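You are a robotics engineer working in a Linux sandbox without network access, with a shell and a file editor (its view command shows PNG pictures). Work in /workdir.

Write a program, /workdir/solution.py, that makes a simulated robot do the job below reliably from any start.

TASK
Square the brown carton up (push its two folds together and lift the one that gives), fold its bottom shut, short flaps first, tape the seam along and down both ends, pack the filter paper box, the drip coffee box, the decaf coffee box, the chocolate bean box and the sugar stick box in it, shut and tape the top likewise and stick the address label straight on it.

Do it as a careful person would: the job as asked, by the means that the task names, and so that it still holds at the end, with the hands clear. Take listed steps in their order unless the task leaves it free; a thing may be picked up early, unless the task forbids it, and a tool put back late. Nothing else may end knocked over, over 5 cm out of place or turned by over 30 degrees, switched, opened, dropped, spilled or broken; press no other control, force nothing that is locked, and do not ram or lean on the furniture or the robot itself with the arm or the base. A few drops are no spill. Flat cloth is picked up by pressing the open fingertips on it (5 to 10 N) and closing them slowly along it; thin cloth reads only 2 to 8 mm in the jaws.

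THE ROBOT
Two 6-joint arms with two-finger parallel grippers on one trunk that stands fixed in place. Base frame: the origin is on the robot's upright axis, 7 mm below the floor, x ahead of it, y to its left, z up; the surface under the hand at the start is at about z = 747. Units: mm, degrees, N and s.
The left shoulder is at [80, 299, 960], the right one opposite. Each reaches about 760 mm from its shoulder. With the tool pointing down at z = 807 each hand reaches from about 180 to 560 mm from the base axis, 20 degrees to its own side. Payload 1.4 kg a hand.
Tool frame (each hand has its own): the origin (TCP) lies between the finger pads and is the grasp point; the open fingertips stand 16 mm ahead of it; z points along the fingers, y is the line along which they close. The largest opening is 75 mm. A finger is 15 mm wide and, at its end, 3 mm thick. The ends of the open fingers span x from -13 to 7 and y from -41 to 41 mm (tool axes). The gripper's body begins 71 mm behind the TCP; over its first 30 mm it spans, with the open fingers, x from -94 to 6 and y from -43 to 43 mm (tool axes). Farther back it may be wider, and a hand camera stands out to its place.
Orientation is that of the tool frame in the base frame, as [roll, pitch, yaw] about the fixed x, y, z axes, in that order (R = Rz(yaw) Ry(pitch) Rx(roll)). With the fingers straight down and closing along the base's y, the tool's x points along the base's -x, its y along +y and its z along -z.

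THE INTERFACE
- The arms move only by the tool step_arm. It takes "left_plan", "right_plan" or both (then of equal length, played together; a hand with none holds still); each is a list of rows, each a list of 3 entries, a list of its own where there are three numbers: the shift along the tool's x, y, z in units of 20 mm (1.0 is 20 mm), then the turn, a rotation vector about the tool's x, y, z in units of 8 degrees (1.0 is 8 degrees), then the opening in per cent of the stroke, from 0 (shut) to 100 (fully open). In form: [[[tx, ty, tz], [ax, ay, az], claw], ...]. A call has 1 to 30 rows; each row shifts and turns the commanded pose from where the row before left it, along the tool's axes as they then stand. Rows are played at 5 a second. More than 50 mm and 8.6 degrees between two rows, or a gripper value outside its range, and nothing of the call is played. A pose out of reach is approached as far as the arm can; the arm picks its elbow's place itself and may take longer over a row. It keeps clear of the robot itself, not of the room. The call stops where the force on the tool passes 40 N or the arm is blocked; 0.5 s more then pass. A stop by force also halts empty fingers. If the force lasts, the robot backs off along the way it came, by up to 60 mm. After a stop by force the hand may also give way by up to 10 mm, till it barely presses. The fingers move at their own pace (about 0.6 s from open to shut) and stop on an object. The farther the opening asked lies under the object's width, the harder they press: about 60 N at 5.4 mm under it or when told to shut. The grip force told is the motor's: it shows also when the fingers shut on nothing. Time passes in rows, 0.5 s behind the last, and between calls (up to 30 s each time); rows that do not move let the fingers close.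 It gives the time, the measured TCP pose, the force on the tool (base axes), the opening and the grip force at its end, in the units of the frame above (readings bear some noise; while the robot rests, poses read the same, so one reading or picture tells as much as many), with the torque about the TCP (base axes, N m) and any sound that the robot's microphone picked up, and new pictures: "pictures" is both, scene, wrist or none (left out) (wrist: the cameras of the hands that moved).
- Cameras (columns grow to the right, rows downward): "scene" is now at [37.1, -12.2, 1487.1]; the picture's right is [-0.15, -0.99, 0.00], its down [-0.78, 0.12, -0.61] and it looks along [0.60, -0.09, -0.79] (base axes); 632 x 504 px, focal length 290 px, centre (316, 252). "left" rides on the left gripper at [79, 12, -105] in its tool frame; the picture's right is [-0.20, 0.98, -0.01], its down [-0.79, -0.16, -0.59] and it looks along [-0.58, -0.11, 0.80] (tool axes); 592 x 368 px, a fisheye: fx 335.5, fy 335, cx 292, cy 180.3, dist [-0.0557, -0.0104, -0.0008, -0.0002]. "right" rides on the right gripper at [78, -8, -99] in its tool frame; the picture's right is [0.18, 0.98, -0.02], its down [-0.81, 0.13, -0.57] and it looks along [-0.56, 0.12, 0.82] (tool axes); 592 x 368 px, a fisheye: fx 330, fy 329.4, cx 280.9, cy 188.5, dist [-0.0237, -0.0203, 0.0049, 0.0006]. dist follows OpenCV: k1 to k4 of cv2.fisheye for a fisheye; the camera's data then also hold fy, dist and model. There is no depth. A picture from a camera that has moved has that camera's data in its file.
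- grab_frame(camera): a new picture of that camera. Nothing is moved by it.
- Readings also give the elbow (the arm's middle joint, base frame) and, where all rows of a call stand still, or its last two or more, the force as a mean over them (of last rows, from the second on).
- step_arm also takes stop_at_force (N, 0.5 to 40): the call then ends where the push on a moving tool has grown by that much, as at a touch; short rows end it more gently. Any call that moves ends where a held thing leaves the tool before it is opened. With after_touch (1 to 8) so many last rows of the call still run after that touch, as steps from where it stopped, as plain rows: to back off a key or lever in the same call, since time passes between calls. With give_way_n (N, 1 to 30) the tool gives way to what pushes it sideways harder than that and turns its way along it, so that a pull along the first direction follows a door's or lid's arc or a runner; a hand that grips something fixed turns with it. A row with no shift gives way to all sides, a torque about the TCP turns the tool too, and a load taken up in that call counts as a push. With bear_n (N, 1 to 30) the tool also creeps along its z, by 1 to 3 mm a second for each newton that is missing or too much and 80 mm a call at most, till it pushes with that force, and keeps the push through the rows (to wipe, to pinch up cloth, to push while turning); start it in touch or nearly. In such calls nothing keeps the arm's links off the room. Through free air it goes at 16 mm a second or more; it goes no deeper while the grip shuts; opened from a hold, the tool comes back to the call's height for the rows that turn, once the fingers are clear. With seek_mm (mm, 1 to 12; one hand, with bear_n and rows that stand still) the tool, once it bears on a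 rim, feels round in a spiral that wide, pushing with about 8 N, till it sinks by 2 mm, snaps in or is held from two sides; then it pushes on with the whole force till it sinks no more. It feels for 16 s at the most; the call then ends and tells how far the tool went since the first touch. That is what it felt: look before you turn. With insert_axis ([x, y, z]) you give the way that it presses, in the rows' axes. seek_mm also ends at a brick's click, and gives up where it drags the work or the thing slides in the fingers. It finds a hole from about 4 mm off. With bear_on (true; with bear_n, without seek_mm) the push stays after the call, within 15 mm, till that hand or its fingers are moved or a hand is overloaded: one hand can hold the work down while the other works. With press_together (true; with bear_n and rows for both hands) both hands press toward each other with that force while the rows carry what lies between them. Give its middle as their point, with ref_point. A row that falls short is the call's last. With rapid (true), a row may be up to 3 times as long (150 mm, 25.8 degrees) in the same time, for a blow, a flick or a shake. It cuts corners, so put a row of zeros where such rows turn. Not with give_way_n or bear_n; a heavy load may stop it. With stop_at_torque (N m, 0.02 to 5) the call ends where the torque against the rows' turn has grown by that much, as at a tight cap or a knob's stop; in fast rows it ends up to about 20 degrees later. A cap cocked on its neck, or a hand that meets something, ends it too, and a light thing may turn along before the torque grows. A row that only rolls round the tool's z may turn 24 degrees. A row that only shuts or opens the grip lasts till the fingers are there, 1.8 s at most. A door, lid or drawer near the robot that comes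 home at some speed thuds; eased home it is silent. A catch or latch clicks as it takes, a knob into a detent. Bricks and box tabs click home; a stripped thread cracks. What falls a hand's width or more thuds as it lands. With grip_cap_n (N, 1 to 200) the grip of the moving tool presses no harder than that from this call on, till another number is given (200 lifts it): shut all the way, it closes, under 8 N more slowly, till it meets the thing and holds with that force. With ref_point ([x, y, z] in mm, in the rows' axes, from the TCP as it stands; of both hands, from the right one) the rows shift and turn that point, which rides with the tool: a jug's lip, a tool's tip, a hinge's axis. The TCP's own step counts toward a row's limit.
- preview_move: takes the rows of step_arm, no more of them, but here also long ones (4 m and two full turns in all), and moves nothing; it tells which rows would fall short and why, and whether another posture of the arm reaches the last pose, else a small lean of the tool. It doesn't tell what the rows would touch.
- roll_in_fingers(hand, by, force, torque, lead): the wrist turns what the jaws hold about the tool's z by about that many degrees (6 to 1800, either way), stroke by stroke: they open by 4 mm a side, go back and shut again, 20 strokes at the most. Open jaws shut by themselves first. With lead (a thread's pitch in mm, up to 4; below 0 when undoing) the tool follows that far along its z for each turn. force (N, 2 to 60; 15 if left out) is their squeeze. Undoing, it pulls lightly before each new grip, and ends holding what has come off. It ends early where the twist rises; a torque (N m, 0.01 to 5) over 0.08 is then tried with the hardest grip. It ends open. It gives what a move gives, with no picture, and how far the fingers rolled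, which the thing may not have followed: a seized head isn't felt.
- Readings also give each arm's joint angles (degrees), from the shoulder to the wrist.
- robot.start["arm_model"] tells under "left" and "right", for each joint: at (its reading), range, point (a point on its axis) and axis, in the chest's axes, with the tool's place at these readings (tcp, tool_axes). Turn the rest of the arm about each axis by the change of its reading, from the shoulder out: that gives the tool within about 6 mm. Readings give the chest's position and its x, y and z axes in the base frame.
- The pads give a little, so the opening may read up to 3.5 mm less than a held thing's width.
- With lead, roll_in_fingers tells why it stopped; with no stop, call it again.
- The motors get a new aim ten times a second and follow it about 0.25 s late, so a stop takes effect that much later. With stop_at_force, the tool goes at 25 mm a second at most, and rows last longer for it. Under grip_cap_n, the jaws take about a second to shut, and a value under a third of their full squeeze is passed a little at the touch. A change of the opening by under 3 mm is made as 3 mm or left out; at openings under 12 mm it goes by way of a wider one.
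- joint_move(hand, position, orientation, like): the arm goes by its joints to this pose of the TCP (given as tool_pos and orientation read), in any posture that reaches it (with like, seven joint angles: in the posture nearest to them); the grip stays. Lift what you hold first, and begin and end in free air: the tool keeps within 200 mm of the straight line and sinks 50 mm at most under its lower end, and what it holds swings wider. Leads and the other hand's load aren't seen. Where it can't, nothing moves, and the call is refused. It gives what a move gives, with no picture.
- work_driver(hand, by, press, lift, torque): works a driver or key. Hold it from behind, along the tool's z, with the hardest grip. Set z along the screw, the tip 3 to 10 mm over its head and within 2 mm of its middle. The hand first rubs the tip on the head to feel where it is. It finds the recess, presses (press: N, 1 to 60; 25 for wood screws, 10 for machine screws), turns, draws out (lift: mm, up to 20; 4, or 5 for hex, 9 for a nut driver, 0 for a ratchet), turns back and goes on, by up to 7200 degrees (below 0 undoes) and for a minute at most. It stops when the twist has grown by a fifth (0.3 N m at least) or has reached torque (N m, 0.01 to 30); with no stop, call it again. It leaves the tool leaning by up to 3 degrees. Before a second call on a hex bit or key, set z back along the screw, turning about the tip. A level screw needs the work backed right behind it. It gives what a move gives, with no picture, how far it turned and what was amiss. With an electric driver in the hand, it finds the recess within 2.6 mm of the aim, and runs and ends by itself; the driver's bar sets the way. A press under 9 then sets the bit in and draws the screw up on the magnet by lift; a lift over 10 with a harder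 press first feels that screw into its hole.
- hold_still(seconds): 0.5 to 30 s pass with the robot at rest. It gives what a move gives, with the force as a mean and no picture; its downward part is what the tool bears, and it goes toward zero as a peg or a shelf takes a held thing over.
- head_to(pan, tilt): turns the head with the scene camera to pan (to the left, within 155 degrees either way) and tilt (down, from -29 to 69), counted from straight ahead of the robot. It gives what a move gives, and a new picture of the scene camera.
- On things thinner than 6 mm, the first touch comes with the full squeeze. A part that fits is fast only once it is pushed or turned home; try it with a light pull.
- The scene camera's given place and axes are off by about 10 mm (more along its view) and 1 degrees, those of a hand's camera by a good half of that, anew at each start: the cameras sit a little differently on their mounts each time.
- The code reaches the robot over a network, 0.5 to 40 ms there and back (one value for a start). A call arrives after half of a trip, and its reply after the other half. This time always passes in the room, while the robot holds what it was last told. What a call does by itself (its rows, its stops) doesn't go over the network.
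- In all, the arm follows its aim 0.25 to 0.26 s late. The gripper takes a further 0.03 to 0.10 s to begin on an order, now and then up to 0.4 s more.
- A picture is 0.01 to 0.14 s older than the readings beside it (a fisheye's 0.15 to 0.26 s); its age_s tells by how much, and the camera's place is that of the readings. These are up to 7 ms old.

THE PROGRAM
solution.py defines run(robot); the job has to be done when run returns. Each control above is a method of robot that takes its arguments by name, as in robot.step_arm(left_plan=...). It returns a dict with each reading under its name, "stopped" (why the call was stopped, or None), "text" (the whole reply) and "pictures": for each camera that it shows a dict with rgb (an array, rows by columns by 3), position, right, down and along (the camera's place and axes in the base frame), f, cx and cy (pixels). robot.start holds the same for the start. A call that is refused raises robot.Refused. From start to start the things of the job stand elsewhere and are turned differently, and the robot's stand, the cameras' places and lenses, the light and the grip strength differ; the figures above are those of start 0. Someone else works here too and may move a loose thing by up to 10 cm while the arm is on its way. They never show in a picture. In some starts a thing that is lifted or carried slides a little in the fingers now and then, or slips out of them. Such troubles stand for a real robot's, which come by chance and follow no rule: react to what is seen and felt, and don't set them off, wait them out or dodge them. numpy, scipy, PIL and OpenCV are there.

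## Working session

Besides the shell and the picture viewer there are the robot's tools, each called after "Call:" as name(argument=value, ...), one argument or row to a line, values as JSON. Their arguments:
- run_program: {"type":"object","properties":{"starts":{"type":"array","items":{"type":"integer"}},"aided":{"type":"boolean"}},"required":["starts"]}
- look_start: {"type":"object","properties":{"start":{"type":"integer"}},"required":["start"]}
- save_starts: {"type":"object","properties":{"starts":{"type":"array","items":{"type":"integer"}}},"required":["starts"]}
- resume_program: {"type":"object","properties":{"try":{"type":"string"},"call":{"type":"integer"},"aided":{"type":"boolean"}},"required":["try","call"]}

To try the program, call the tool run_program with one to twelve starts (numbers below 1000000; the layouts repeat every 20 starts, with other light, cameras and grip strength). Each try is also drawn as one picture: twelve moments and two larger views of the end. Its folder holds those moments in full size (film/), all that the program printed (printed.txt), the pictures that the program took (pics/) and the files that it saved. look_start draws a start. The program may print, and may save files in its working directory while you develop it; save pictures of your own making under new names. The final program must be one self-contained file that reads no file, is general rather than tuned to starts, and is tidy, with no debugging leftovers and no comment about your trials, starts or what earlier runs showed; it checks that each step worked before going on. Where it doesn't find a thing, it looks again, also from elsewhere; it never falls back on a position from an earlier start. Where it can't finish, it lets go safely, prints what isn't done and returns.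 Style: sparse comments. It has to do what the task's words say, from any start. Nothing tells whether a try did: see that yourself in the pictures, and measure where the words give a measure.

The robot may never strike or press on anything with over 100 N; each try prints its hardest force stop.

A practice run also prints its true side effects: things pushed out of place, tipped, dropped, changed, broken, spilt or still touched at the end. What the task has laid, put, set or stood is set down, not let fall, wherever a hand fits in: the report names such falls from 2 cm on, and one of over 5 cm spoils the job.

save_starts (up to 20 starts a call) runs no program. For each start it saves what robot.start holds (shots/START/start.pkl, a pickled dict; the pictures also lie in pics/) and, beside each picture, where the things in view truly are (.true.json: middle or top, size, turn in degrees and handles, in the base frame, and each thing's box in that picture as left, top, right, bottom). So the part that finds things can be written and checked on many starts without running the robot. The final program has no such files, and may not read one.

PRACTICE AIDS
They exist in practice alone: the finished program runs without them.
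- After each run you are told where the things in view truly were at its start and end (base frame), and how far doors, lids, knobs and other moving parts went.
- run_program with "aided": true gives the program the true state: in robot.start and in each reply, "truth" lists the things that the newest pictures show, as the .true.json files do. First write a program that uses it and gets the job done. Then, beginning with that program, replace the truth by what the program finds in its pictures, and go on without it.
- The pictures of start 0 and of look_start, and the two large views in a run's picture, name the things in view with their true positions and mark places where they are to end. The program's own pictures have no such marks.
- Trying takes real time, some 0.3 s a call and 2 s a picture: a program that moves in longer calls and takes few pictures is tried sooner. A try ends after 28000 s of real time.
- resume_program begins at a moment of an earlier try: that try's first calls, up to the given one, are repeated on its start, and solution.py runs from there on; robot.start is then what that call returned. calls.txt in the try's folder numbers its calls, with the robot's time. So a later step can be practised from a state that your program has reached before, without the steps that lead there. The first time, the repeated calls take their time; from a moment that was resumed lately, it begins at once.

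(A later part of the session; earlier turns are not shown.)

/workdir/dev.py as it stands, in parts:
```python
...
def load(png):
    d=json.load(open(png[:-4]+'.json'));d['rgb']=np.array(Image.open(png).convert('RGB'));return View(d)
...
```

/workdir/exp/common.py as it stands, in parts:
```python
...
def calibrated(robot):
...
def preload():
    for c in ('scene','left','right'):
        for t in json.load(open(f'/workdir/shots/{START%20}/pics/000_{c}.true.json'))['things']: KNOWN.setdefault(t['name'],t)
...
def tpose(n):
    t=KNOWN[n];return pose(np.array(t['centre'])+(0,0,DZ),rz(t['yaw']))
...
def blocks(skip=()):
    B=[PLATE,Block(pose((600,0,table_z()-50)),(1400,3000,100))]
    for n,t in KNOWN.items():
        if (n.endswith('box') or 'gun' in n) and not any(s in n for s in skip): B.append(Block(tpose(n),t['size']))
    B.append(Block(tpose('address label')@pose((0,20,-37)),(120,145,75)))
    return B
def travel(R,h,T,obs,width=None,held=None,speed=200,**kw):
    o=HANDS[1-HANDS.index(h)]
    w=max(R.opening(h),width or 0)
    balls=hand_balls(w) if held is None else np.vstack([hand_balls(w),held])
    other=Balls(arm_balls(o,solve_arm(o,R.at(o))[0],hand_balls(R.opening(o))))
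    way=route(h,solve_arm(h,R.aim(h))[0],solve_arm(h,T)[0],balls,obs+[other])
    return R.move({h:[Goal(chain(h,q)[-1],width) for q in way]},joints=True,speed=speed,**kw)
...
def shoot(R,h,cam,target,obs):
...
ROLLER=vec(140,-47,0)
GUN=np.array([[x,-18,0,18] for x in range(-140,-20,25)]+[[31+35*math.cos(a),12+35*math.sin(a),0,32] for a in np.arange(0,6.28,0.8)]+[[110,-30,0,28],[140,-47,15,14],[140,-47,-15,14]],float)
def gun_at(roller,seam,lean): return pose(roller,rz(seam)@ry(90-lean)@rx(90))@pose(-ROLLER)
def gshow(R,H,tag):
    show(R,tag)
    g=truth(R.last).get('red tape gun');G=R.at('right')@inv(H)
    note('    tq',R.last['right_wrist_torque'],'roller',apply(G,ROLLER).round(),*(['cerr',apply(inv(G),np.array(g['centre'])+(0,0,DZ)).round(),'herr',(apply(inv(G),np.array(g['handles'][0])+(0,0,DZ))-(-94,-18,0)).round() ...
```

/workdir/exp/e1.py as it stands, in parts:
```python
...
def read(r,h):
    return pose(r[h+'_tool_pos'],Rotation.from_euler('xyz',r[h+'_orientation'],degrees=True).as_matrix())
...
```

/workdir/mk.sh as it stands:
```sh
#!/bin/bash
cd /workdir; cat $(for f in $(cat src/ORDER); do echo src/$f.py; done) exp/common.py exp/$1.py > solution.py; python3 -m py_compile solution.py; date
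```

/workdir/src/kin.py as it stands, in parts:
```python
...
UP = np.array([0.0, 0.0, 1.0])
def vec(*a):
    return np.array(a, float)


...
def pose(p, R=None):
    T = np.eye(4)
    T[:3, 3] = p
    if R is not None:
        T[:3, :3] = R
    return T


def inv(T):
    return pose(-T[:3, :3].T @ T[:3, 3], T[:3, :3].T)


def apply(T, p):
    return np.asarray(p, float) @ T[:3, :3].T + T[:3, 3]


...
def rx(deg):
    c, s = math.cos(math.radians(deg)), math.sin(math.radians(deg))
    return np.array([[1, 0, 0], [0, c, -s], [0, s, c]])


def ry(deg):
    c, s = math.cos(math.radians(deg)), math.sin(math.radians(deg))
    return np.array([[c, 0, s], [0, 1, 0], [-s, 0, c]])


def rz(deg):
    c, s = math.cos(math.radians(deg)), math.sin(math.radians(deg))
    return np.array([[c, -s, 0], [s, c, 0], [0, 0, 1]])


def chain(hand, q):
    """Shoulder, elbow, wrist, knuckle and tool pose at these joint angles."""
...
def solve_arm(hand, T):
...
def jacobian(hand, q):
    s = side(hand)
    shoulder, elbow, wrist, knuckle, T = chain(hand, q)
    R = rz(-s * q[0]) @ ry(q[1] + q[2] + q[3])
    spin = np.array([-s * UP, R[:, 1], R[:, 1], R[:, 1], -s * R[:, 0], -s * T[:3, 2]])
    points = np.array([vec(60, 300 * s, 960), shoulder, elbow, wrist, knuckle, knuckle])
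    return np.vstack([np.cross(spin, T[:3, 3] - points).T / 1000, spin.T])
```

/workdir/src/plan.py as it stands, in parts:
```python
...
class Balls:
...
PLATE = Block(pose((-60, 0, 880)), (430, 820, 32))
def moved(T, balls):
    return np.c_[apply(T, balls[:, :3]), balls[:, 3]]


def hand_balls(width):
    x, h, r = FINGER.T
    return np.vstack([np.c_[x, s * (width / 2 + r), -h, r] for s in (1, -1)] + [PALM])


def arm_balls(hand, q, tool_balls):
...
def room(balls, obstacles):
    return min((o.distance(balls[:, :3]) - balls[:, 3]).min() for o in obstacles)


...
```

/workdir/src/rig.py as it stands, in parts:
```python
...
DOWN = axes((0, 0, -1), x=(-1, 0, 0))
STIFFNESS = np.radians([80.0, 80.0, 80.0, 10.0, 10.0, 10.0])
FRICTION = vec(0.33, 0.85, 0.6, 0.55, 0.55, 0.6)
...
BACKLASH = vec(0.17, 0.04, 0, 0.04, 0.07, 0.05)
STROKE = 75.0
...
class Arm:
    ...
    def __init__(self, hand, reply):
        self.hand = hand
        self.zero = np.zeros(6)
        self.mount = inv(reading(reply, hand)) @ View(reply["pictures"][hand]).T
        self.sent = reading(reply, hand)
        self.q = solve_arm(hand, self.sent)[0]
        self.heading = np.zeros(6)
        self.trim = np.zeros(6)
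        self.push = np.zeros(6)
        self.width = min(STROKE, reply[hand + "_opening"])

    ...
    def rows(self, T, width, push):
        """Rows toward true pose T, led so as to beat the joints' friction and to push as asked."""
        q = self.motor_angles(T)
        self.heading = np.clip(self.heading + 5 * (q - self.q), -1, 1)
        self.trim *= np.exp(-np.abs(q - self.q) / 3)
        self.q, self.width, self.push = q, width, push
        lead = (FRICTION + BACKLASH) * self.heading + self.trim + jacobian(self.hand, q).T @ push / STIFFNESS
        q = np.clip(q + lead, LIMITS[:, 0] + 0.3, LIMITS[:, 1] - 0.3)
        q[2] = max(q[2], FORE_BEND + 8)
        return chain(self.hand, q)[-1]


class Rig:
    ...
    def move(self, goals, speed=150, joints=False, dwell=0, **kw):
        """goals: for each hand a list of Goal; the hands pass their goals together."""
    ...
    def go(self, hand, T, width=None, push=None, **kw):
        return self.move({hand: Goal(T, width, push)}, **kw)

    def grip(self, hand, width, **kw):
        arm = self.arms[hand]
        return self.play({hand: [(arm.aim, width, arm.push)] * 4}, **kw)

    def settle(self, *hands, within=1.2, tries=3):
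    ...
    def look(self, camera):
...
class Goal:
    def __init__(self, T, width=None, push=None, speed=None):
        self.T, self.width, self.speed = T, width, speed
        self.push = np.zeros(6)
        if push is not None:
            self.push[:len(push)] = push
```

```bash
cd /workdir && ./L 1 400 | sed 's/C\[.*//; s/l\[[^r]*r\[/r[/'; ls runs/010_start0/pics/*.png | xargs -n1 basename | tr '\n' ' '; cat > crop.py <<'E'
import sys,glob
from PIL import Image,ImageDraw
# crop.py x0,y0,x1,y1 scale cols files...
b=eval(sys.argv[1]);s=float(sys.argv[2]);cols=int(sys.argv[3]);F=sys.argv[4:]
ims=[Image.open(f).convert('RGB').crop(b) for f in F];ims=[i.resize((int(i.width*s),int(i.height*s)),Image.LANCZOS).point(lambda v:255*(v/255)**0.8) for i in ims]
w,h=ims[0].size;cols=min(cols,len(ims));W=Image.new('RGB',(w*cols,h*(-(-len(ims)//cols))))
for k,(i,f) in enumerate(zip(ims,F)):
    ImageDraw.Draw(i).text((2,2),f.split('/')[-1][:-4],fill=(255,255,0));W.paste(i,(k%cols*w,k//cols*h))
W.save('/workdir/v/a.png')
E
python3 crop.py 270,170,450,340 1.8 4 $(ls runs/010_start0/pics/*_scene.png | tail -12)
```

```text
runs/010_start0
grip t=15 r[419 -305 772] e[-1 1 1] F[2 -1 1] o22  
    tq [-0.07, 0.22, 0.03] roller [ 611. -315.  772.] cerr [ 2. -5. -0.] herr [ 1. -4. -0.] tilt 0
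lift t=18 r[397 -306 854] e[-23 0 -18] F[1 0 -5] o22  
    tq [-0.08, 0.3, 0.01] roller [ 588. -316.  835.] cerr [-1. -6. -3.] herr [-1. -5. -4.] tilt 5
work t=22 r[385 -122 940] e[-4 -3 -22] F[-1 0 -5] o22  
    tq [-0.09, 0.21, -0.03] roller [480. -97. 775.] cerr [-1.  1.  3.] herr [ 0. -0.  1.] tilt 87
pin t=32 r[385 -122 940] e[-4 -3 -22] F[-1 1 -4] o22  
touch t=34 r[390 -119 920] e[0 0 -2] F[-1 0 1] o22  
    tq [0.05, -0.13, -0.04] roller [497. -81. 765.] cerr [-2.  3.  3.] herr [-0.  1.  2.] tilt 89
pull 0 t=36 r[390 -119 918] e[1 0 -4] F[0 -1 2] o22  
    tq [0.18, -0.24, -0.02] roller [500. -82. 765.] cerr [-2.  3.  2.] herr [-1.  1.  1.] tilt 89
pull 30 t=38 r[364 -131 916] e[3 -1 -6] F[2 0 -1] o22  
    tq [0.12, -0.29, 0.0] roller [479. -95. 766.] cerr [-2.  2.  2.] herr [-1. -0.  1.] tilt 87
pull 60 t=40 r[336 -142 916] e[2 -2 -6] F[1 -1 0] o22  
    tq [0.13, -0.27, 0.03] roller [ 451. -106.  766.] cerr [-1.  3.  1.] herr [0. 0. 0.] tilt 87
pull 90 t=42 r[309 -153 915] e[4 -3 -6] F[1 1 -1] o22  
    tq [0.11, -0.28, 0.0] roller [ 426. -117.  767.] cerr [0. 2. 0.] herr [ 1. -1. -0.] tilt 87
pull 120 t=43 r[280 -163 916] e[3 -3 -6] F[0 -1 0] o22  
    tq [0.08, -0.3, -0.02] roller [ 398. -128.  768.] cerr [ 1.  2. -1.] herr [ 2. -1. -1.] tilt 86
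lean 20 t=47 r[353 -135 953] e[4 0 -2] F[0 -1 4] o22  
    tq [0.16, -0.25, -0.02] roller [ 396. -121.  767.] cerr [-2.  3.  1.] herr [-1.  0.  1.] tilt 89
lean 0 t=50 r[411 -111 955] e[0 0 -2] F[-1 0 2] o22  
    tq [0.0, 0.09, -0.03] roller [ 380. -122.  766.] cerr [-4.  3.  3.] herr [-4.  1.  2.] tilt 90
up 20 t=54 r[345 -138 960] e[-4 -4 -15] F[1 -1 -5] o22  
    tq [-0.01, 0.19, -0.01] roller [ 374. -135.  770.] cerr [-0.  2.  1.] herr [ 1. -1.  0.] tilt 88
up 50 t=56 r[346 -139 991] e[-3 -4 -15] F[1 1 -4] o22  
    tq [-0.03, 0.15, -0.01] roller [ 377. -135.  801.] cerr [-1.  1.  1.] herr [ 0. -1.  1.] tilt 87
up 80 t=58 r[346 -139 1020] e[-2 -5 -16] F[1 0 -6] o22  
    tq [-0.05, 0.15, -0.02] roller [ 377. -136.  830.] cerr [0. 1. 1.] herr [ 0. -1.  0.] tilt 88
000_left.png 000_right.png 000_scene.png 004_scene.png 005_scene.png 011_right.png 011_scene.png 012_right.png 012_scene.png 013_right.png 013_scene.png 015_left.png 019_left.png 020_scene.png 021_scene.png 022_left.png 023_scene.png 024_left.png 025_scene.png 026_left.png 027_scene.png 028_left.png 029_scene.png 030_left.png 031_scene.png 032_left.png 033_scene.png 034_left.png 035_scene.png 036_left.png 037_scene.png 038_left.png 039_scene.png 040_left.png 
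```

View /workdir/v/a.png

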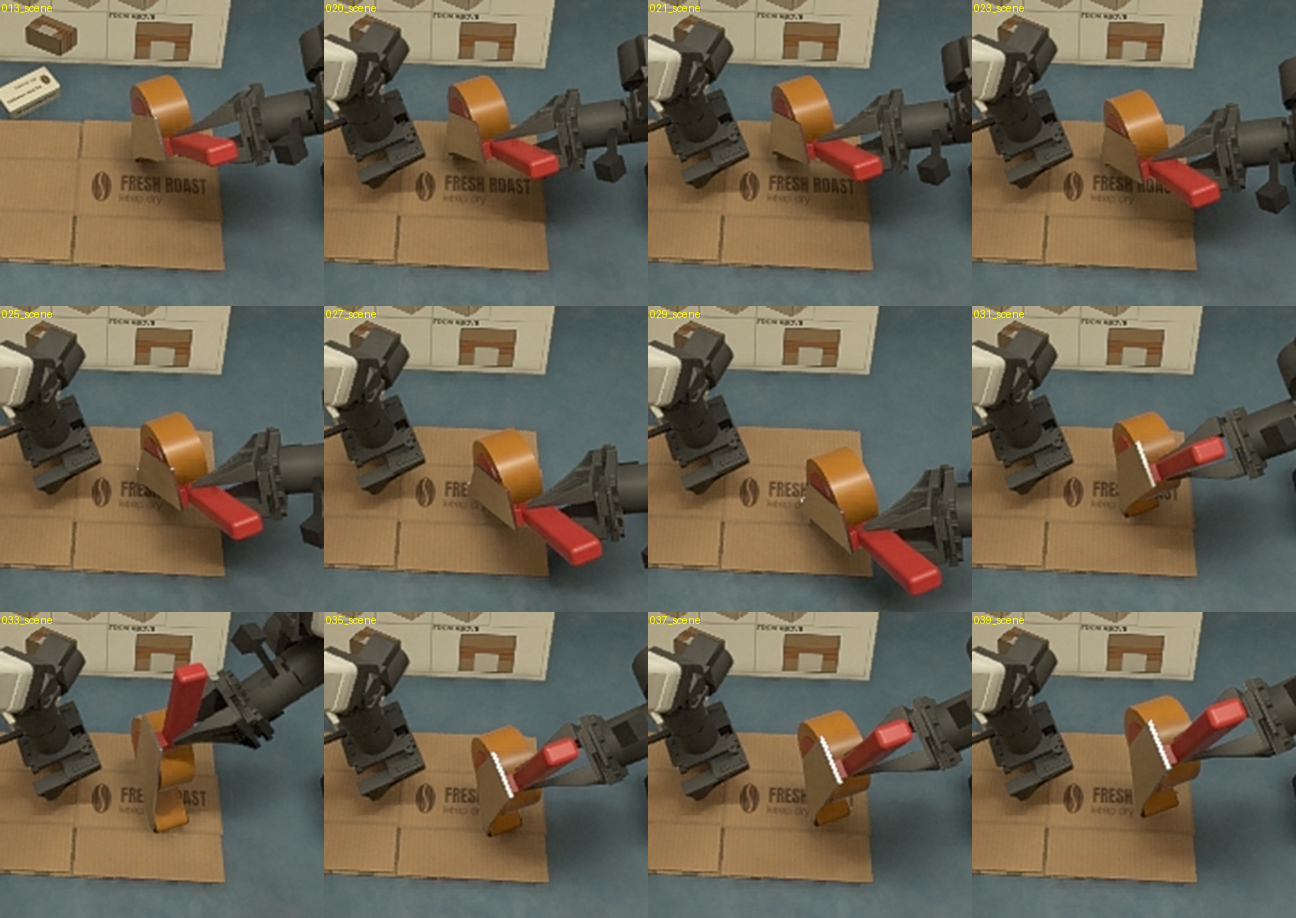

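```bash
cd /workdir && python3 crop.py 0,0,592,368 1.15 2 runs/010_start0/pics/{015,022,030,034}_left.png
```

```text
(no output)
```

View /workdir/v/a.png

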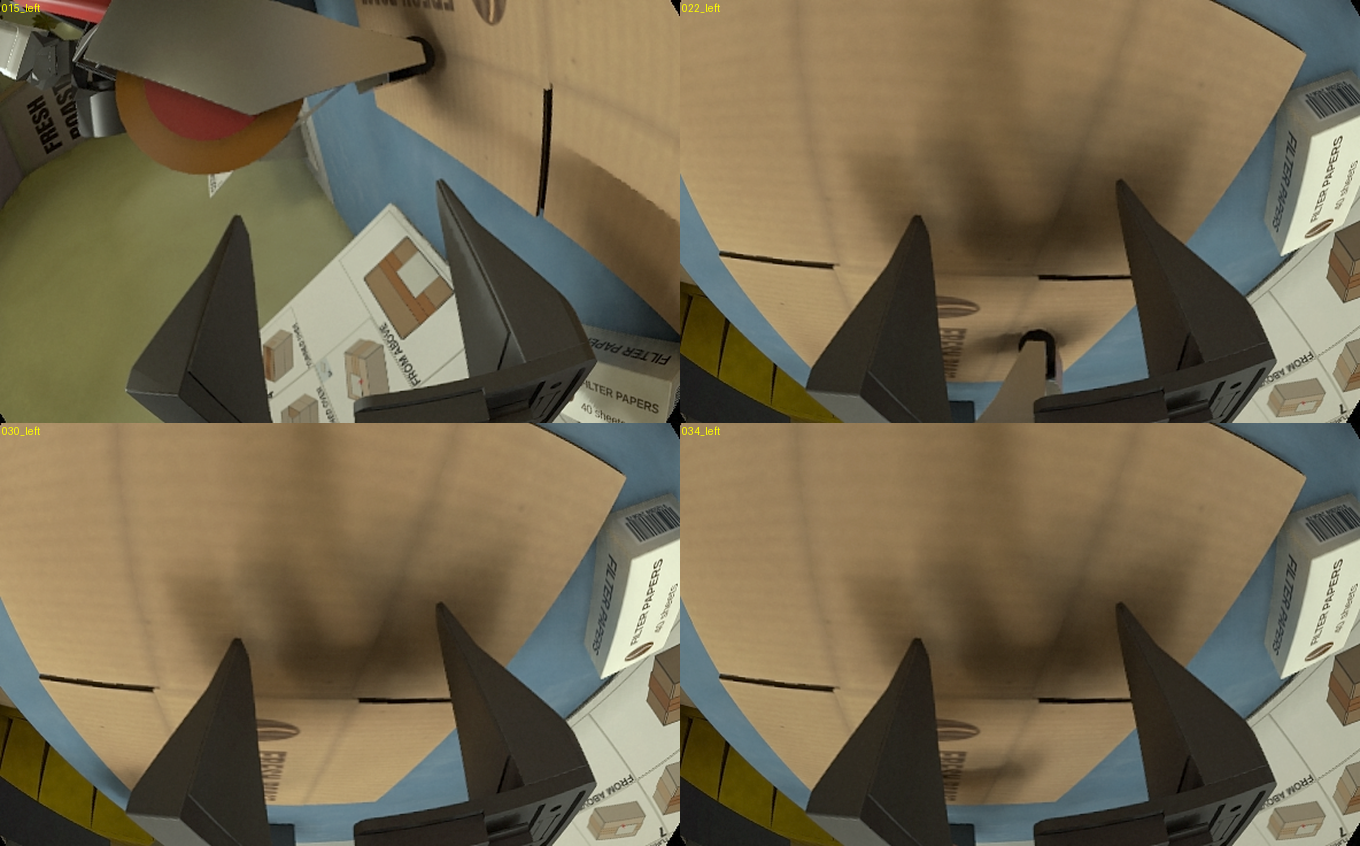

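```bash
cd /workdir && python3 - <<'E'
import re
s=open('src/rig.py').read()
s=s.replace("""        self.width = min(STROKE""","""        self.load = (0.0, np.zeros(3))
        self.width = min(STROKE""")
s=s.replace("""        lead = (FRICTION + BACKLASH) * self.heading + self.trim + jacobian(self.hand, q).T @ push / STIFFNESS
""","""        lift = self.load[0] * UP
        wrench = push + np.r_[lift, np.cross(T[:3, :3] @ self.load[1] / 1000, lift)]
        lead = (FRICTION + BACKLASH) * self.heading + self.trim + jacobian(self.hand, q).T @ wrench / STIFFNESS
""")
s=s.replace("""    def __init__(self, T, width=None, push=None, speed=None):
        self.T, self.width, self.speed = T, width, speed
        self.push = np.zeros(6)
        if push is not None:
            self.push[:len(push)] = push""","""    \"\"\"A true tool pose, an opening, and a force (base axes) to exert at a point (tool axes).\"\"\"

    def __init__(self, T, width=None, push=None, speed=None, at=(0, 0, 14)):
        self.T, self.width, self.speed = T, width, speed
        self.push = np.zeros(6) if push is None else np.r_[push, np.cross(T[:3, :3] @ at / 1000, push)]""")
open('src/rig.py','w').write(s)
E
cat >> exp/common.py <<'E'
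def gungoal(H,roller,seam,lean,push=None,speed=None): return Goal(gun_at(roller,seam,lean)@H,push=push,at=apply(inv(H),ROLLER),speed=speed)
def take_gun(R,th=35,gx=-50):
    G=tpose('red tape gun')
    H=pose((gx,-18,0),ry(-th)@DOWN)
    travel(R,'right',pose((0,0,60))@G@H,blocks(),50);R.go('right',G@H,speed=60);R.settle('right')
    R.grip('right',0);R.arms['right'].load=(4.6,apply(inv(H),(18,-3,-5)))
    R.go('right',pose((0,0,100))@G@H,speed=60,dwell=3,pictures='scene');gshow(R,H,'lift')
    return H
E
cat > exp/e8.py <<'E'
def run(robot):
    R=calibrated(robot);preload()
    H=take_gun(R)
    C=tpose('brown carton')@pose((0,0,-1),rz(90))
    seam=32;d=rz(seam)[:,0]
    p0=apply(C,(0,45,9+12))
    held=moved(inv(H),GUN)
    W=gun_at(p0+(0,0,40),seam,45)
    travel(R,'right',W@H,blocks(['gun']),held=held,speed=100,dwell=3,pictures='scene');gshow(R,H,'work')
    obs=blocks(['gun'])+[Balls(moved(W,GUN))]
    shoot(R,'left',apply(W,(90,30,-230)),apply(W,(160,-50,0)),obs)
    for F in (3,10,20):
        R.move({'right':gungoal(H,p0,seam,45)},speed=30,dwell=2)
        R.move({'right':gungoal(H,p0,seam,45,(0,0,-F))},speed=30,dwell=5,pictures='scene');gshow(R,H,'press %d'%F)
        R.move({'right':gungoal(H,p0-30*d,seam,45,(0,0,-F))},speed=30,dwell=2,pictures='scene');gshow(R,H,'pull');R.look('left')
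        R.move({'right':gungoal(H,p0-30*d+(0,0,20),seam,45)},speed=30,dwell=2,pictures='scene');gshow(R,H,'up');R.look('left')
E
./mk.sh e8
```

```text
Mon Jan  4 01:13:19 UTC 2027
```

Call:
run_program(
  starts=[0],
  aided=true,
)

```text
start 0: the program ran to its end; ended at 54 s after 32 calls; force stops 0; side effects: mo gun is still touched; picture: runs/011_start0/film.png
truly, at the start (base frame, mm): brown carton middle [436.0, 54.0, 748.0], turned -94.0 degrees; filter paper box middle [618.0, 102.0, 761.0], turned 123.0 degrees; brown carton inside top [392.0, 57.0, 825.0], turned -94.0 degrees; drip coffee box middle [556.0, 224.0, 767.0], turned -10.0 degrees; decaf coffee box middle [620.0, 367.0, 767.0], turned 90.0 degrees; chocolate bean box middle [439.0, 298.0, 764.0], turned 178.0 degrees; sugar stick box middle [324.0, 360.0, 762.0], turned 8.0 degrees; address label middle [374.0, -428.0, 822.0], turned -94.0 degrees; brown carton back bottom flap middle [338.0, -90.0, 758.0], turned to 0.0 degrees (shut 90.0, open 0.0); brown carton front bottom flap middle [348.0, 60.0, 748.0], turned to 0.0 degrees (shut 90.0, open 0.0); brown carton back wall middle [427.0, -95.0, 758.0], turned to 178.0 degrees (shut 90.0, open 0.0); brown carton left bottom flap middle [354.0, 95.0, 755.0], turned to 0.0 degrees (shut 90.0, open 0.0); brown carton left wall middle [439.0, 89.0, 755.0], turned to 2.0 degrees (shut 90.0, open 0.0); brown carton back top flap middle [516.0, -101.0, 758.0], turned to 0.0 degrees (shut 90.0, open 0.0); brown carton front top flap middle [525.0, 49.0, 748.0], turned to 0.0 degrees (shut 90.0, open 0.0); brown carton left top flap middle [523.0, 84.0, 755.0], turned to 0.0 degrees (shut 90.0, open 0.0)
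truly, at the end (base frame, mm): brown carton middle [436.0, 54.0, 748.0], turned -94.0 degrees; filter paper box middle [618.0, 102.0, 761.0], turned 123.0 degrees; brown carton inside top [392.0, 57.0, 825.0], turned -94.0 degrees; drip coffee box middle [556.0, 224.0, 767.0], turned -10.0 degrees; decaf coffee box middle [620.0, 367.0, 767.0], turned 90.0 degrees; chocolate bean box middle [439.0, 298.0, 764.0], turned 178.0 degrees; sugar stick box middle [324.0, 360.0, 762.0], turned 8.0 degrees; address label middle [374.0, -428.0, 822.0], turned -94.0 degrees; red tape gun middle [363.0, 42.0, 919.0], turned 33.0 degrees; brown carton left wall middle [439.0, 89.0, 755.0], turned to 2.0 degrees (shut 90.0, open 0.0); brown carton left bottom flap middle [354.0, 95.0, 755.0], turned to 0.0 degrees (shut 90.0, open 0.0); brown carton left top flap middle [523.0, 84.0, 755.0], turned to 0.0 degrees (shut 90.0, open 0.0); brown carton front bottom flap middle [348.0, 60.0, 748.0], turned to 0.0 degrees (shut 90.0, open 0.0); brown carton front top flap middle [525.0, 49.0, 748.0], turned to 0.0 degrees (shut 90.0, open 0.0); brown carton back bottom flap middle [338.0, -90.0, 758.0], turned to 0.0 degrees (shut 90.0, open 0.0); brown carton back wall middle [427.0, -95.0, 758.0], turned to 178.0 degrees (shut 90.0, open 0.0)
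truly, parts that move: brown carton back bottom flap turns from 90 (shut) to 0 (open) degrees: 0 at the start, 0 to 0 on the way, 0 at the end; brown carton front bottom flap turns from 90 (shut) to 0 (open) degrees: 0 at the start, 0 to 0 on the way, 0 at the end; brown carton back wall turns from 90 (shut) to 0 (open) degrees: 178 at the start, 178 to 178 on the way, 178 at the end; brown carton left bottom flap turns from 90 (shut) to 0 (open) degrees: 0 at the start, 0 to 0 on the way, 0 at the end; brown carton left wall turns from 90 (shut) to 0 (open) degrees: 2 at the start, 2 to 2 on the way, 2 at the end; brown carton back top flap turns from 90 (shut) to 0 (open) degrees: 0 at the start, 0 to 0 on the way, 0 at the end; brown carton front top flap turns from 90 (shut) to 0 (open) degrees: 0 at the start, 0 to 0 on the way, 0 at the end; brown carton left top flap turns from 90 (shut) to 0 (open) degrees: 0 at the start, 0 to 0 on the way, 0 at the end
```

```bash
cd /workdir && ./L 1 400 | sed 's/l\[[^r]*r\[/r[/'; python3 crop.py 100,0,500,300 1.1 3 $(ls runs/011_start0/pics/*_left.png | tail -6)
```

```text
runs/011_start0
lift t=19 r[422 -305 874] e[2 1 2] F[0 1 -5] o22  C[436  54 748] y-94 t0 bw=178  
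    tq [-0.11, 0.27, 0.01] roller [ 615. -312.  876.] cerr [ 2. -5.  3.] herr [ 3. -5.  1.] tilt 1
work t=24 r[342 40 962] e[0 2 3] F[-1 -1 -5] o22  C[436  54 748] y-94 t0 bw=178 lw=2  
    tq [-0.15, 0.25, -0.03] roller [437. 102. 806.] cerr [4. 1. 9.] herr [ 5. -0.  8.] tilt 90
press 3 t=32 r[340 40 921] e[-2 1 3] F[-1 0 0] o22  C[436  54 748] y-94 t0 bw=178 lw=2  
    tq [0.05, -0.13, -0.03] roller [435. 102. 766.] cerr [ 3.  4. 10.] herr [4. 1. 9.] tilt 91
pull t=34 r[317 23 920] e[0 1 2] F[1 0 -1] o22  C[436  54 748] y-94 t0 bw=178 lw=2  
    tq [0.02, -0.1, 0.02] roller [415.  86. 767.] cerr [3. 2. 9.] herr [5. 1. 8.] tilt 90
up t=35 r[316 22 941] e[-1 0 2] F[0 0 -5] o22  C[436  54 748] y-94 t0 bw=178 lw=2  
    tq [-0.16, 0.24, -0.02] roller [412.  85. 787.] cerr [4. 1. 9.] herr [ 5. -1.  8.] tilt 90
press 10 t=40 r[340 39 919] e[-2 0 0] F[-2 -1 6] o22  C[436  54 748] y-94 t0 bw=178 lw=2  
    tq [0.3, -0.7, 0.04] roller [434.  99. 762.] cerr [ 1.  6. 10.] herr [3. 2. 9.] tilt 90
pull t=42 r[316 23 917] e[-1 1 -2] F[0 2 4] o22  C[436  54 748] y-94 t0 bw=178 lw=2  
    tq [0.33, -0.67, 0.08] roller [413.  84. 763.] cerr [3. 6. 9.] herr [4. 2. 8.] tilt 90
up t=44 r[316 23 942] e[-1 0 3] F[0 1 -4] o22  C[436  54 748] y-94 t0 bw=178 lw=2  
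    tq [-0.18, 0.19, 0.03] roller [414.  86. 789.] cerr [5. 0. 9.] herr [ 5. -1.  7.] tilt 90
press 20 t=49 r[339 38 914] e[-4 0 -5] F[-3 0 17] o22  C[436  54 748] y-94 t0 bw=178 lw=2  
    tq [0.73, -1.65, 0.03] roller [428.  95. 753.] cerr [-1. 12.  9.] herr [1. 6. 8.] tilt 90
pull t=51 r[315 21 907] e[-3 -2 -12] F[0 2 11] o22  C[436  54 748] y-94 t0 bw=178 lw=2  
    tq [0.85, -1.65, 0.09] roller [410.  73. 749.] cerr [-1. 15.  8.] herr [3. 4. 9.] tilt 89
up t=54 r[315 22 940] e[-2 -1 1] F[0 1 -5] o22  C[436  54 748] y-94 t0 bw=178 lw=2  
    tq [-0.14, 0.23, -0.02] roller [411.  84. 786.] cerr [4. 1. 9.] herr [ 5. -1.  8.] tilt 90
```

View /workdir/v/a.png

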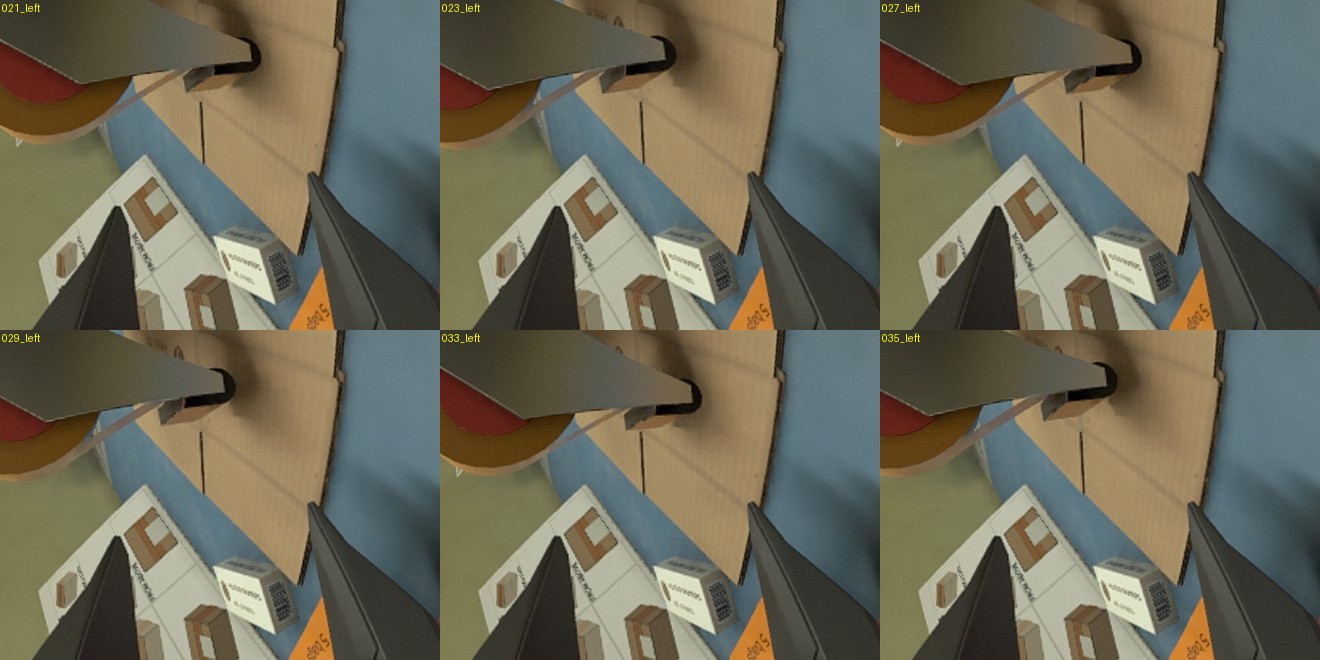

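```bash
cd /workdir && python3 - <<'E'
from dev import *
ROLLER=vec(140,-47,0)
def gun_at(roller,seam,lean): return pose(roller,rz(seam)@ry(90-lean)@rx(90))@pose(-ROLLER)
H=pose((-50,-18,0),ry(-35)@DOWN)
for p in ((430,-130,768),(440,90,768)):
  for seam in range(170,270,10):
    print(p,seam,[int(solve_arm('right',gun_at(vec(*p),seam,l)@H)[1]) for l in (-55,-40,-20,0,20)])
E
cat > exp/e8.py <<'E'
def run(robot):
    R=calibrated(robot);preload()
    H=take_gun(R)
    C=tpose('brown carton')@pose((0,0,-1),rz(90))
    held=moved(inv(H),GUN)
    for seam,p0 in ((225,apply(C,(0,-190,11+12))),(245,apply(C,(-10,25,9+12)))):
        d=rz(seam)[:,0]
        W=gun_at(p0+(0,0,40),seam,-48)
        travel(R,'right',W@H,blocks(['gun']),held=held,speed=100,dwell=3,pictures='scene');gshow(R,H,'work')
        for F,lean in ((5,-47),(8,-52)):
            R.move({'right':gungoal(H,p0,seam,lean)},speed=30,dwell=2)
            R.move({'right':gungoal(H,p0,seam,lean,(0,0,-F))},speed=30,dwell=5,pictures='scene');gshow(R,H,'press %d'%F)
            R.move({'right':[gungoal(H,p0,seam,-25,(0,0,-F)),gungoal(H,p0-40*d,seam,-25,(0,0,-F))]},speed=30,dwell=2,pictures='scene');gshow(R,H,'pull')
            R.move({'right':gungoal(H,p0-40*d+(0,0,30),seam,-25)},speed=30,dwell=2,pictures='scene');gshow(R,H,'up')
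E
./mk.sh e8
```

```text
(430, -130, 768) 170 [-18, -19, -29, -47, -50]
(430, -130, 768) 180 [-3, -5, -15, -45, -48]
(430, -130, 768) 190 [11, 8, -2, -23, -45]
(430, -130, 768) 200 [23, 26, 12, -8, -42]
(430, -130, 768) 210 [17, 24, 30, 6, -35]
(430, -130, 768) 220 [8, 21, 30, 23, -9]
(430, -130, 768) 230 [-13, 7, 23, 24, 9]
(430, -130, 768) 240 [-43, 0, 2, 4, 9]
(430, -130, 768) 250 [-39, -9, -13, -12, -8]
(430, -130, 768) 260 [-19, -20, -26, -28, -26]
(440, 90, 768) 170 [-77, -77, -86, -102, -123]
(440, 90, 768) 180 [-54, -57, -71, -93, -119]
(440, 90, 768) 190 [-43, -41, -54, -81, -112]
(440, 90, 768) 200 [-36, -35, -37, -68, -104]
(440, 90, 768) 210 [3, -4, -30, -53, -93]
(440, 90, 768) 220 [17, 24, -3, -36, -81]
(440, 90, 768) 230 [19, 24, 25, -19, -65]
(440, 90, 768) 240 [28, 30, 31, 4, -47]
(440, 90, 768) 250 [17, 15, 14, 14, -26]
(440, 90, 768) 260 [8, 2, -2, -2, -3]
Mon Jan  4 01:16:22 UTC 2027
```

```bash
cd /workdir && sed -i 's/((225,/((205,/; s/(245,apply/(238,apply/' exp/e8.py && ./mk.sh e8
```

```text
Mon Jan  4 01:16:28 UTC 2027
```

Call:
run_program(
  starts=[0],
  aided=true,
)

```text
start 0: the program ran to its end; ended at 77 s after 28 calls; force stops 0; side effects: mo gun is still touched; picture: runs/012_start0/film.png
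truly, at the start (base frame, mm): brown carton middle [436.0, 54.0, 748.0], turned -94.0 degrees; filter paper box middle [618.0, 102.0, 761.0], turned 123.0 degrees; brown carton inside top [392.0, 57.0, 825.0], turned -94.0 degrees; drip coffee box middle [556.0, 224.0, 767.0], turned -10.0 degrees; decaf coffee box middle [620.0, 367.0, 767.0], turned 90.0 degrees; chocolate bean box middle [439.0, 298.0, 764.0], turned 178.0 degrees; sugar stick box middle [324.0, 360.0, 762.0], turned 8.0 degrees; address label middle [374.0, -428.0, 822.0], turned -94.0 degrees; brown carton back bottom flap middle [338.0, -90.0, 758.0], turned to 0.0 degrees (shut 90.0, open 0.0); brown carton front bottom flap middle [348.0, 60.0, 748.0], turned to 0.0 degrees (shut 90.0, open 0.0); brown carton back wall middle [427.0, -95.0, 758.0], turned to 178.0 degrees (shut 90.0, open 0.0); brown carton left bottom flap middle [354.0, 95.0, 755.0], turned to 0.0 degrees (shut 90.0, open 0.0); brown carton left wall middle [439.0, 89.0, 755.0], turned to 2.0 degrees (shut 90.0, open 0.0); brown carton back top flap middle [516.0, -101.0, 758.0], turned to 0.0 degrees (shut 90.0, open 0.0); brown carton front top flap middle [525.0, 49.0, 748.0], turned to 0.0 degrees (shut 90.0, open 0.0); brown carton left top flap middle [523.0, 84.0, 755.0], turned to 0.0 degrees (shut 90.0, open 0.0)
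truly, at the end (base frame, mm): brown carton middle [436.0, 54.0, 748.0], turned -94.0 degrees; filter paper box middle [618.0, 102.0, 761.0], turned 123.0 degrees; brown carton inside top [392.0, 57.0, 825.0], turned -94.0 degrees; drip coffee box middle [556.0, 224.0, 767.0], turned -10.0 degrees; decaf coffee box middle [620.0, 367.0, 767.0], turned 90.0 degrees; chocolate bean box middle [439.0, 298.0, 764.0], turned 178.0 degrees; sugar stick box middle [324.0, 360.0, 762.0], turned 8.0 degrees; address label middle [374.0, -428.0, 822.0], turned -94.0 degrees; red tape gun middle [396.0, 38.0, 964.0], turned 49.0 degrees; brown carton left bottom flap middle [354.0, 95.0, 755.0], turned to -0.0 degrees (shut 90.0, open 0.0); brown carton front bottom flap middle [348.0, 60.0, 748.0], turned to 0.0 degrees (shut 90.0, open 0.0); brown carton left wall middle [439.0, 89.0, 755.0], turned to 2.0 degrees (shut 90.0, open 0.0); brown carton back bottom flap middle [338.0, -90.0, 757.0], turned to 0.5 degrees (shut 90.0, open 0.0); brown carton back wall middle [427.0, -95.0, 758.0], turned to 178.0 degrees (shut 90.0, open 0.0); brown carton left top flap middle [523.0, 84.0, 755.0], turned to 0.0 degrees (shut 90.0, open 0.0); brown carton front top flap middle [525.0, 49.0, 748.0], turned to 0.0 degrees (shut 90.0, open 0.0)
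truly, parts that move: brown carton back bottom flap turns from 90 (shut) to 0 (open) degrees: 0 at the start, 0 to 0.5 on the way, 0.5 at the end; brown carton front bottom flap turns from 90 (shut) to 0 (open) degrees: 0 at the start, 0 to 0 on the way, 0 at the end; brown carton back wall turns from 90 (shut) to 0 (open) degrees: 178 at the start, 178 to 178 on the way, 178 at the end; brown carton left bottom flap turns from 90 (shut) to 0 (open) degrees: 0 at the start, 0 to 0 on the way, -0 at the end; brown carton left wall turns from 90 (shut) to 0 (open) degrees: 2 at the start, 2 to 2 on the way, 2 at the end; brown carton back top flap turns from 90 (shut) to 0 (open) degrees: 0 at the start, 0 to 0 on the way, 0 at the end; brown carton front top flap turns from 90 (shut) to 0 (open) degrees: 0 at the start, 0 to 0 on the way, 0 at the end; brown carton left top flap turns from 90 (shut) to 0 (open) degrees: 0 at the start, 0 to 0 on the way, 0 at the end
```

```bash
cd /workdir && ./L 1 400 | sed 's/l\[[^r]*r\[/r[/' | grep -v tq; python3 crop.py 200,150,440,340 1.3 4 $(ls runs/012_start0/pics/*_scene.png | tail -14 | sed '1d;8d')
```

```text
runs/012_start0
lift t=18 r[423 -305 874] e[3 1 2] F[1 0 -5] o22  C[436  54 748] y-94 t0 bw=178  
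work t=23 r[277 -206 911] e[-1 -2 0] F[0 1 -3] o22  C[436  54 748] y-94 t0 bw=178  
press 5 t=27 r[280 -204 882] e[1 -1 8] F[0 0 6] o22  C[436  54 752] y-94 t2 bw=178  
pull t=32 r[360 -167 923] e[-2 -3 -3] F[-1 -1 1] o22  C[436  54 752] y-94 t2 bw=178 lw=2  
up t=34 r[364 -164 959] e[2 -1 3] F[0 0 -5] o22  C[436  54 748] y-94 t0 bw=178  
press 8 t=40 r[279 -202 877] e[8 4 17] F[0 1 2] o22  C[436  54 752] y-94 t2 bw=178  
pull t=46 r[351 -152 938] e[-12 11 12] F[-1 0 -4] o22  C[436  54 748] y-94 t0 bw=178 lw=2  
up t=47 r[356 -151 1004] e[-6 13 48] F[0 -1 -4] o22  C[436  54 748] y-94 t0 bw=178  
work t=51 r[337 -37 966] e[-6 19 57] F[0 -1 -3] o22  C[436  54 748] y-94 t0 bw=178 lw=2  
press 5 t=55 r[343 -41 893] e[-1 14 21] F[0 0 -4] o22  C[436  54 748] y-94 t0 bw=178 lw=2  
pull t=60 r[377 37 952] e[-15 14 28] F[0 -2 -3] o22  C[436  54 748] y-94 t0 bw=178 lw=2  
up t=62 r[376 42 1012] e[-17 19 58] F[-1 1 -4] o22  C[436  54 748] y-94 t0 bw=178 lw=2  
press 8 t=70 r[342 -50 884] e[3 12 25] F[-1 1 4] o22  C[436  54 748] y-94 t0 bw=178 lw=2  
pull t=75 r[375 31 933] e[-17 8 9] F[0 -2 -3] o22  C[436  54 748] y-94 t0 bw=178 lw=2  
up t=77 r[375 41 1010] e[-18 18 56] F[0 0 -4] o22  C[436  54 748] y-94 t0 bw=178 lw=2  
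```

View /workdir/v/a.png

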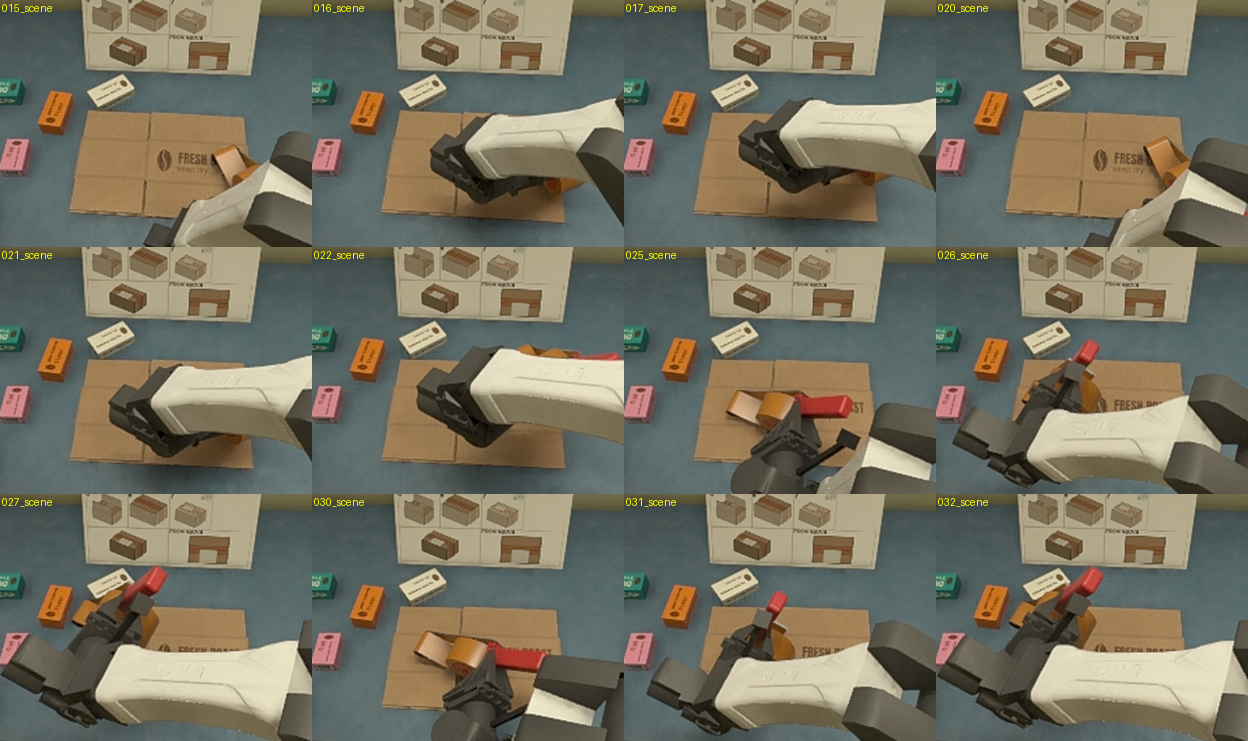

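```bash
cd /workdir
cat > an5.py <<'E'
from dev import *
ROLLER=vec(140,-47,0)
def gun_at(roller,seam,lean): return pose(roller,rz(seam)@ry(90-lean)@rx(90))@pose(-ROLLER)
def score(x,y,seam,th,top,gx=-45):
    H=pose((gx,-18,0),ry(-th)@DOWN);c=vec(x,y,top);d=rz(seam)[:,0];m=99
    for s,z,leans in ((125,-45,(10,)),(125,-10,(10,20)),(0,12,(20,30,45)),(-122,0,(50,)),(-125,-45,(50,)),(-130,-45,(25,))):
        b=-99
        for l in leans:
            q,k=solve_arm('right',gun_at(c+s*d+(0,0,z),seam,l)@H)
            if k>0:
                G=gun_at(c+s*d+(0,0,z),seam,l)
                B=np.vstack([arm_balls('right',q,hand_balls(22)),np.r_[apply(G,(-150,-18,0)),18]])
                sh,el=chain('right',q)[:2]
                own=Balls(np.array([np.r_[sh+k*(el-sh),45] for k in np.linspace(-0.1,1,7)]))
                k=min(k,room(B,[PLATE])/2,room(np.vstack([B[:48],B[-1:]]),[own])/2)
            b=max(b,k)
        m=min(m,b)
        if m<-10: break
    return m
if __name__=='__main__':
  for th in (25,35,45):
    for top in (925,850):
        print('th',th,'top',top)
        for x in (300,340,380,420,460):
            print('  x',x,*['y%4d:%3d@%2d'%(y,*max((score(x,y,s,th,top),s) for s in range(0,65,5))) for y in (-150,-100,-50,0,50,100)])
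E
python3 an5.py
```

```text
th 25 top 925
  x 300 y-150:-10@20 y-100:-17@30 y -50: -4@20 y   0:  8@25 y  50:  2@25 y 100: -4@30
  x 340 y-150:-10@15 y-100: -9@ 5 y -50:  6@20 y   0:  7@20 y  50: -1@20 y 100: -9@20
  x 380 y-150:  0@ 0 y-100:  7@10 y -50:  6@10 y   0:  3@15 y  50: -5@15 y 100:-12@15
  x 420 y-150:  7@ 0 y-100:  6@ 0 y -50:  3@ 5 y   0: -3@10 y  50: -8@10 y 100:-10@ 5
  x 460 y-150:-10@ 0 y-100: -3@ 0 y -50: -3@ 0 y   0:-10@ 5 y  50:-12@ 5 y 100:-13@ 0
th 25 top 850
  x 300 y-150:-10@30 y-100:-10@30 y -50:-13@25 y   0: -6@30 y  50:  0@35 y 100: -3@30
  x 340 y-150:-10@20 y-100:-10@10 y -50: -8@15 y   0:  0@25 y  50: -4@30 y 100:  0@25
  x 380 y-150:-12@10 y-100: -8@ 5 y -50:  0@20 y   0: -2@20 y  50: -1@20 y 100: -4@20
  x 420 y-150:  0@ 0 y-100:  4@10 y -50: -4@15 y   0: -3@15 y  50: -6@15 y 100:-10@ 5
  x 460 y-150:  2@ 0 y-100: -3@ 5 y -50: -1@ 5 y   0: -4@ 5 y  50:-12@ 5 y 100:-13@ 0
th 35 top 925
  x 300 y-150:-10@25 y-100:-18@35 y -50: -1@20 y   0:  6@25 y  50:  3@25 y 100: -5@25
  x 340 y-150:-12@20 y-100:-12@ 5 y -50:  6@20 y   0:  6@20 y  50:  0@20 y 100: -7@20
  x 380 y-150:  4@ 0 y-100:  6@10 y -50:  9@10 y   0: -1@15 y  50: -6@15 y 100:-10@ 5
  x 420 y-150:  5@ 0 y-100:  6@ 0 y -50:  1@ 5 y   0: -6@ 5 y  50:-13@10 y 100:-10@ 5
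  x 460 y-150:-12@ 0 y-100: -8@ 0 y -50: -6@ 0 y   0:-10@ 0 y  50:-11@ 0 y 100:-17@ 0
th 35 top 850
  x 300 y-150:-11@40 y-100:-11@35 y -50:-12@30 y   0: -4@35 y  50:  0@35 y 100: -3@30
  x 340 y-150:-10@30 y-100:-11@15 y -50: -5@25 y   0:  1@30 y  50: -4@25 y 100: -2@25
  x 380 y-150:-12@10 y-100: -4@15 y -50:  0@20 y   0: -2@20 y  50: -2@20 y 100: -9@15
  x 420 y-150:  0@ 0 y-100: -1@10 y -50: -3@15 y   0: -2@10 y  50: -6@10 y 100:-10@ 0
  x 460 y-150:  0@ 0 y-100: -3@ 5 y -50: -2@ 5 y   0: -3@ 5 y  50: -9@ 5 y 100:-14@ 5
th 45 top 925
  x 300 y-150:-10@30 y-100:-12@35 y -50:-10@35 y   0:  2@25 y  50: -2@25 y 100: -7@25
  x 340 y-150:-16@25 y-100:-11@25 y -50:  3@20 y   0:  1@20 y  50: -5@20 y 100:-10@15
  x 380 y-150: -4@ 0 y-100:  3@10 y -50:  1@10 y   0: -6@10 y  50:-11@10 y 100:-12@10
  x 420 y-150:  0@ 0 y-100:  0@ 0 y -50: -4@ 5 y   0: -7@ 5 y  50:-12@ 5 y 100:-11@ 0
  x 460 y-150:-15@ 0 y-100:-13@ 0 y -50:-13@ 0 y   0:-15@ 0 y  50:-20@ 0 y 100:-27@ 0
th 45 top 850
  x 300 y-150:-12@50 y-100:-11@50 y -50:-11@35 y   0: -7@40 y  50: -1@30 y 100:  0@30
  x 340 y-150:-12@30 y-100:-11@25 y -50: -9@25 y   0: -1@20 y  50: -1@25 y 100: -7@20
  x 380 y-150:-10@10 y-100: -2@10 y -50: -2@10 y   0:  0@20 y  50: -3@15 y 100: -9@15
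  x 420 y-150: -2@10 y-100:  0@ 5 y -50: -1@10 y   0:  0@10 y  50: -6@10 y 100:-10@ 5
  x 460 y-150: -4@ 0 y-100: -1@ 0 y -50: -2@ 0 y   0: -9@ 5 y  50:-14@ 5 y 100:-12@ 0
```

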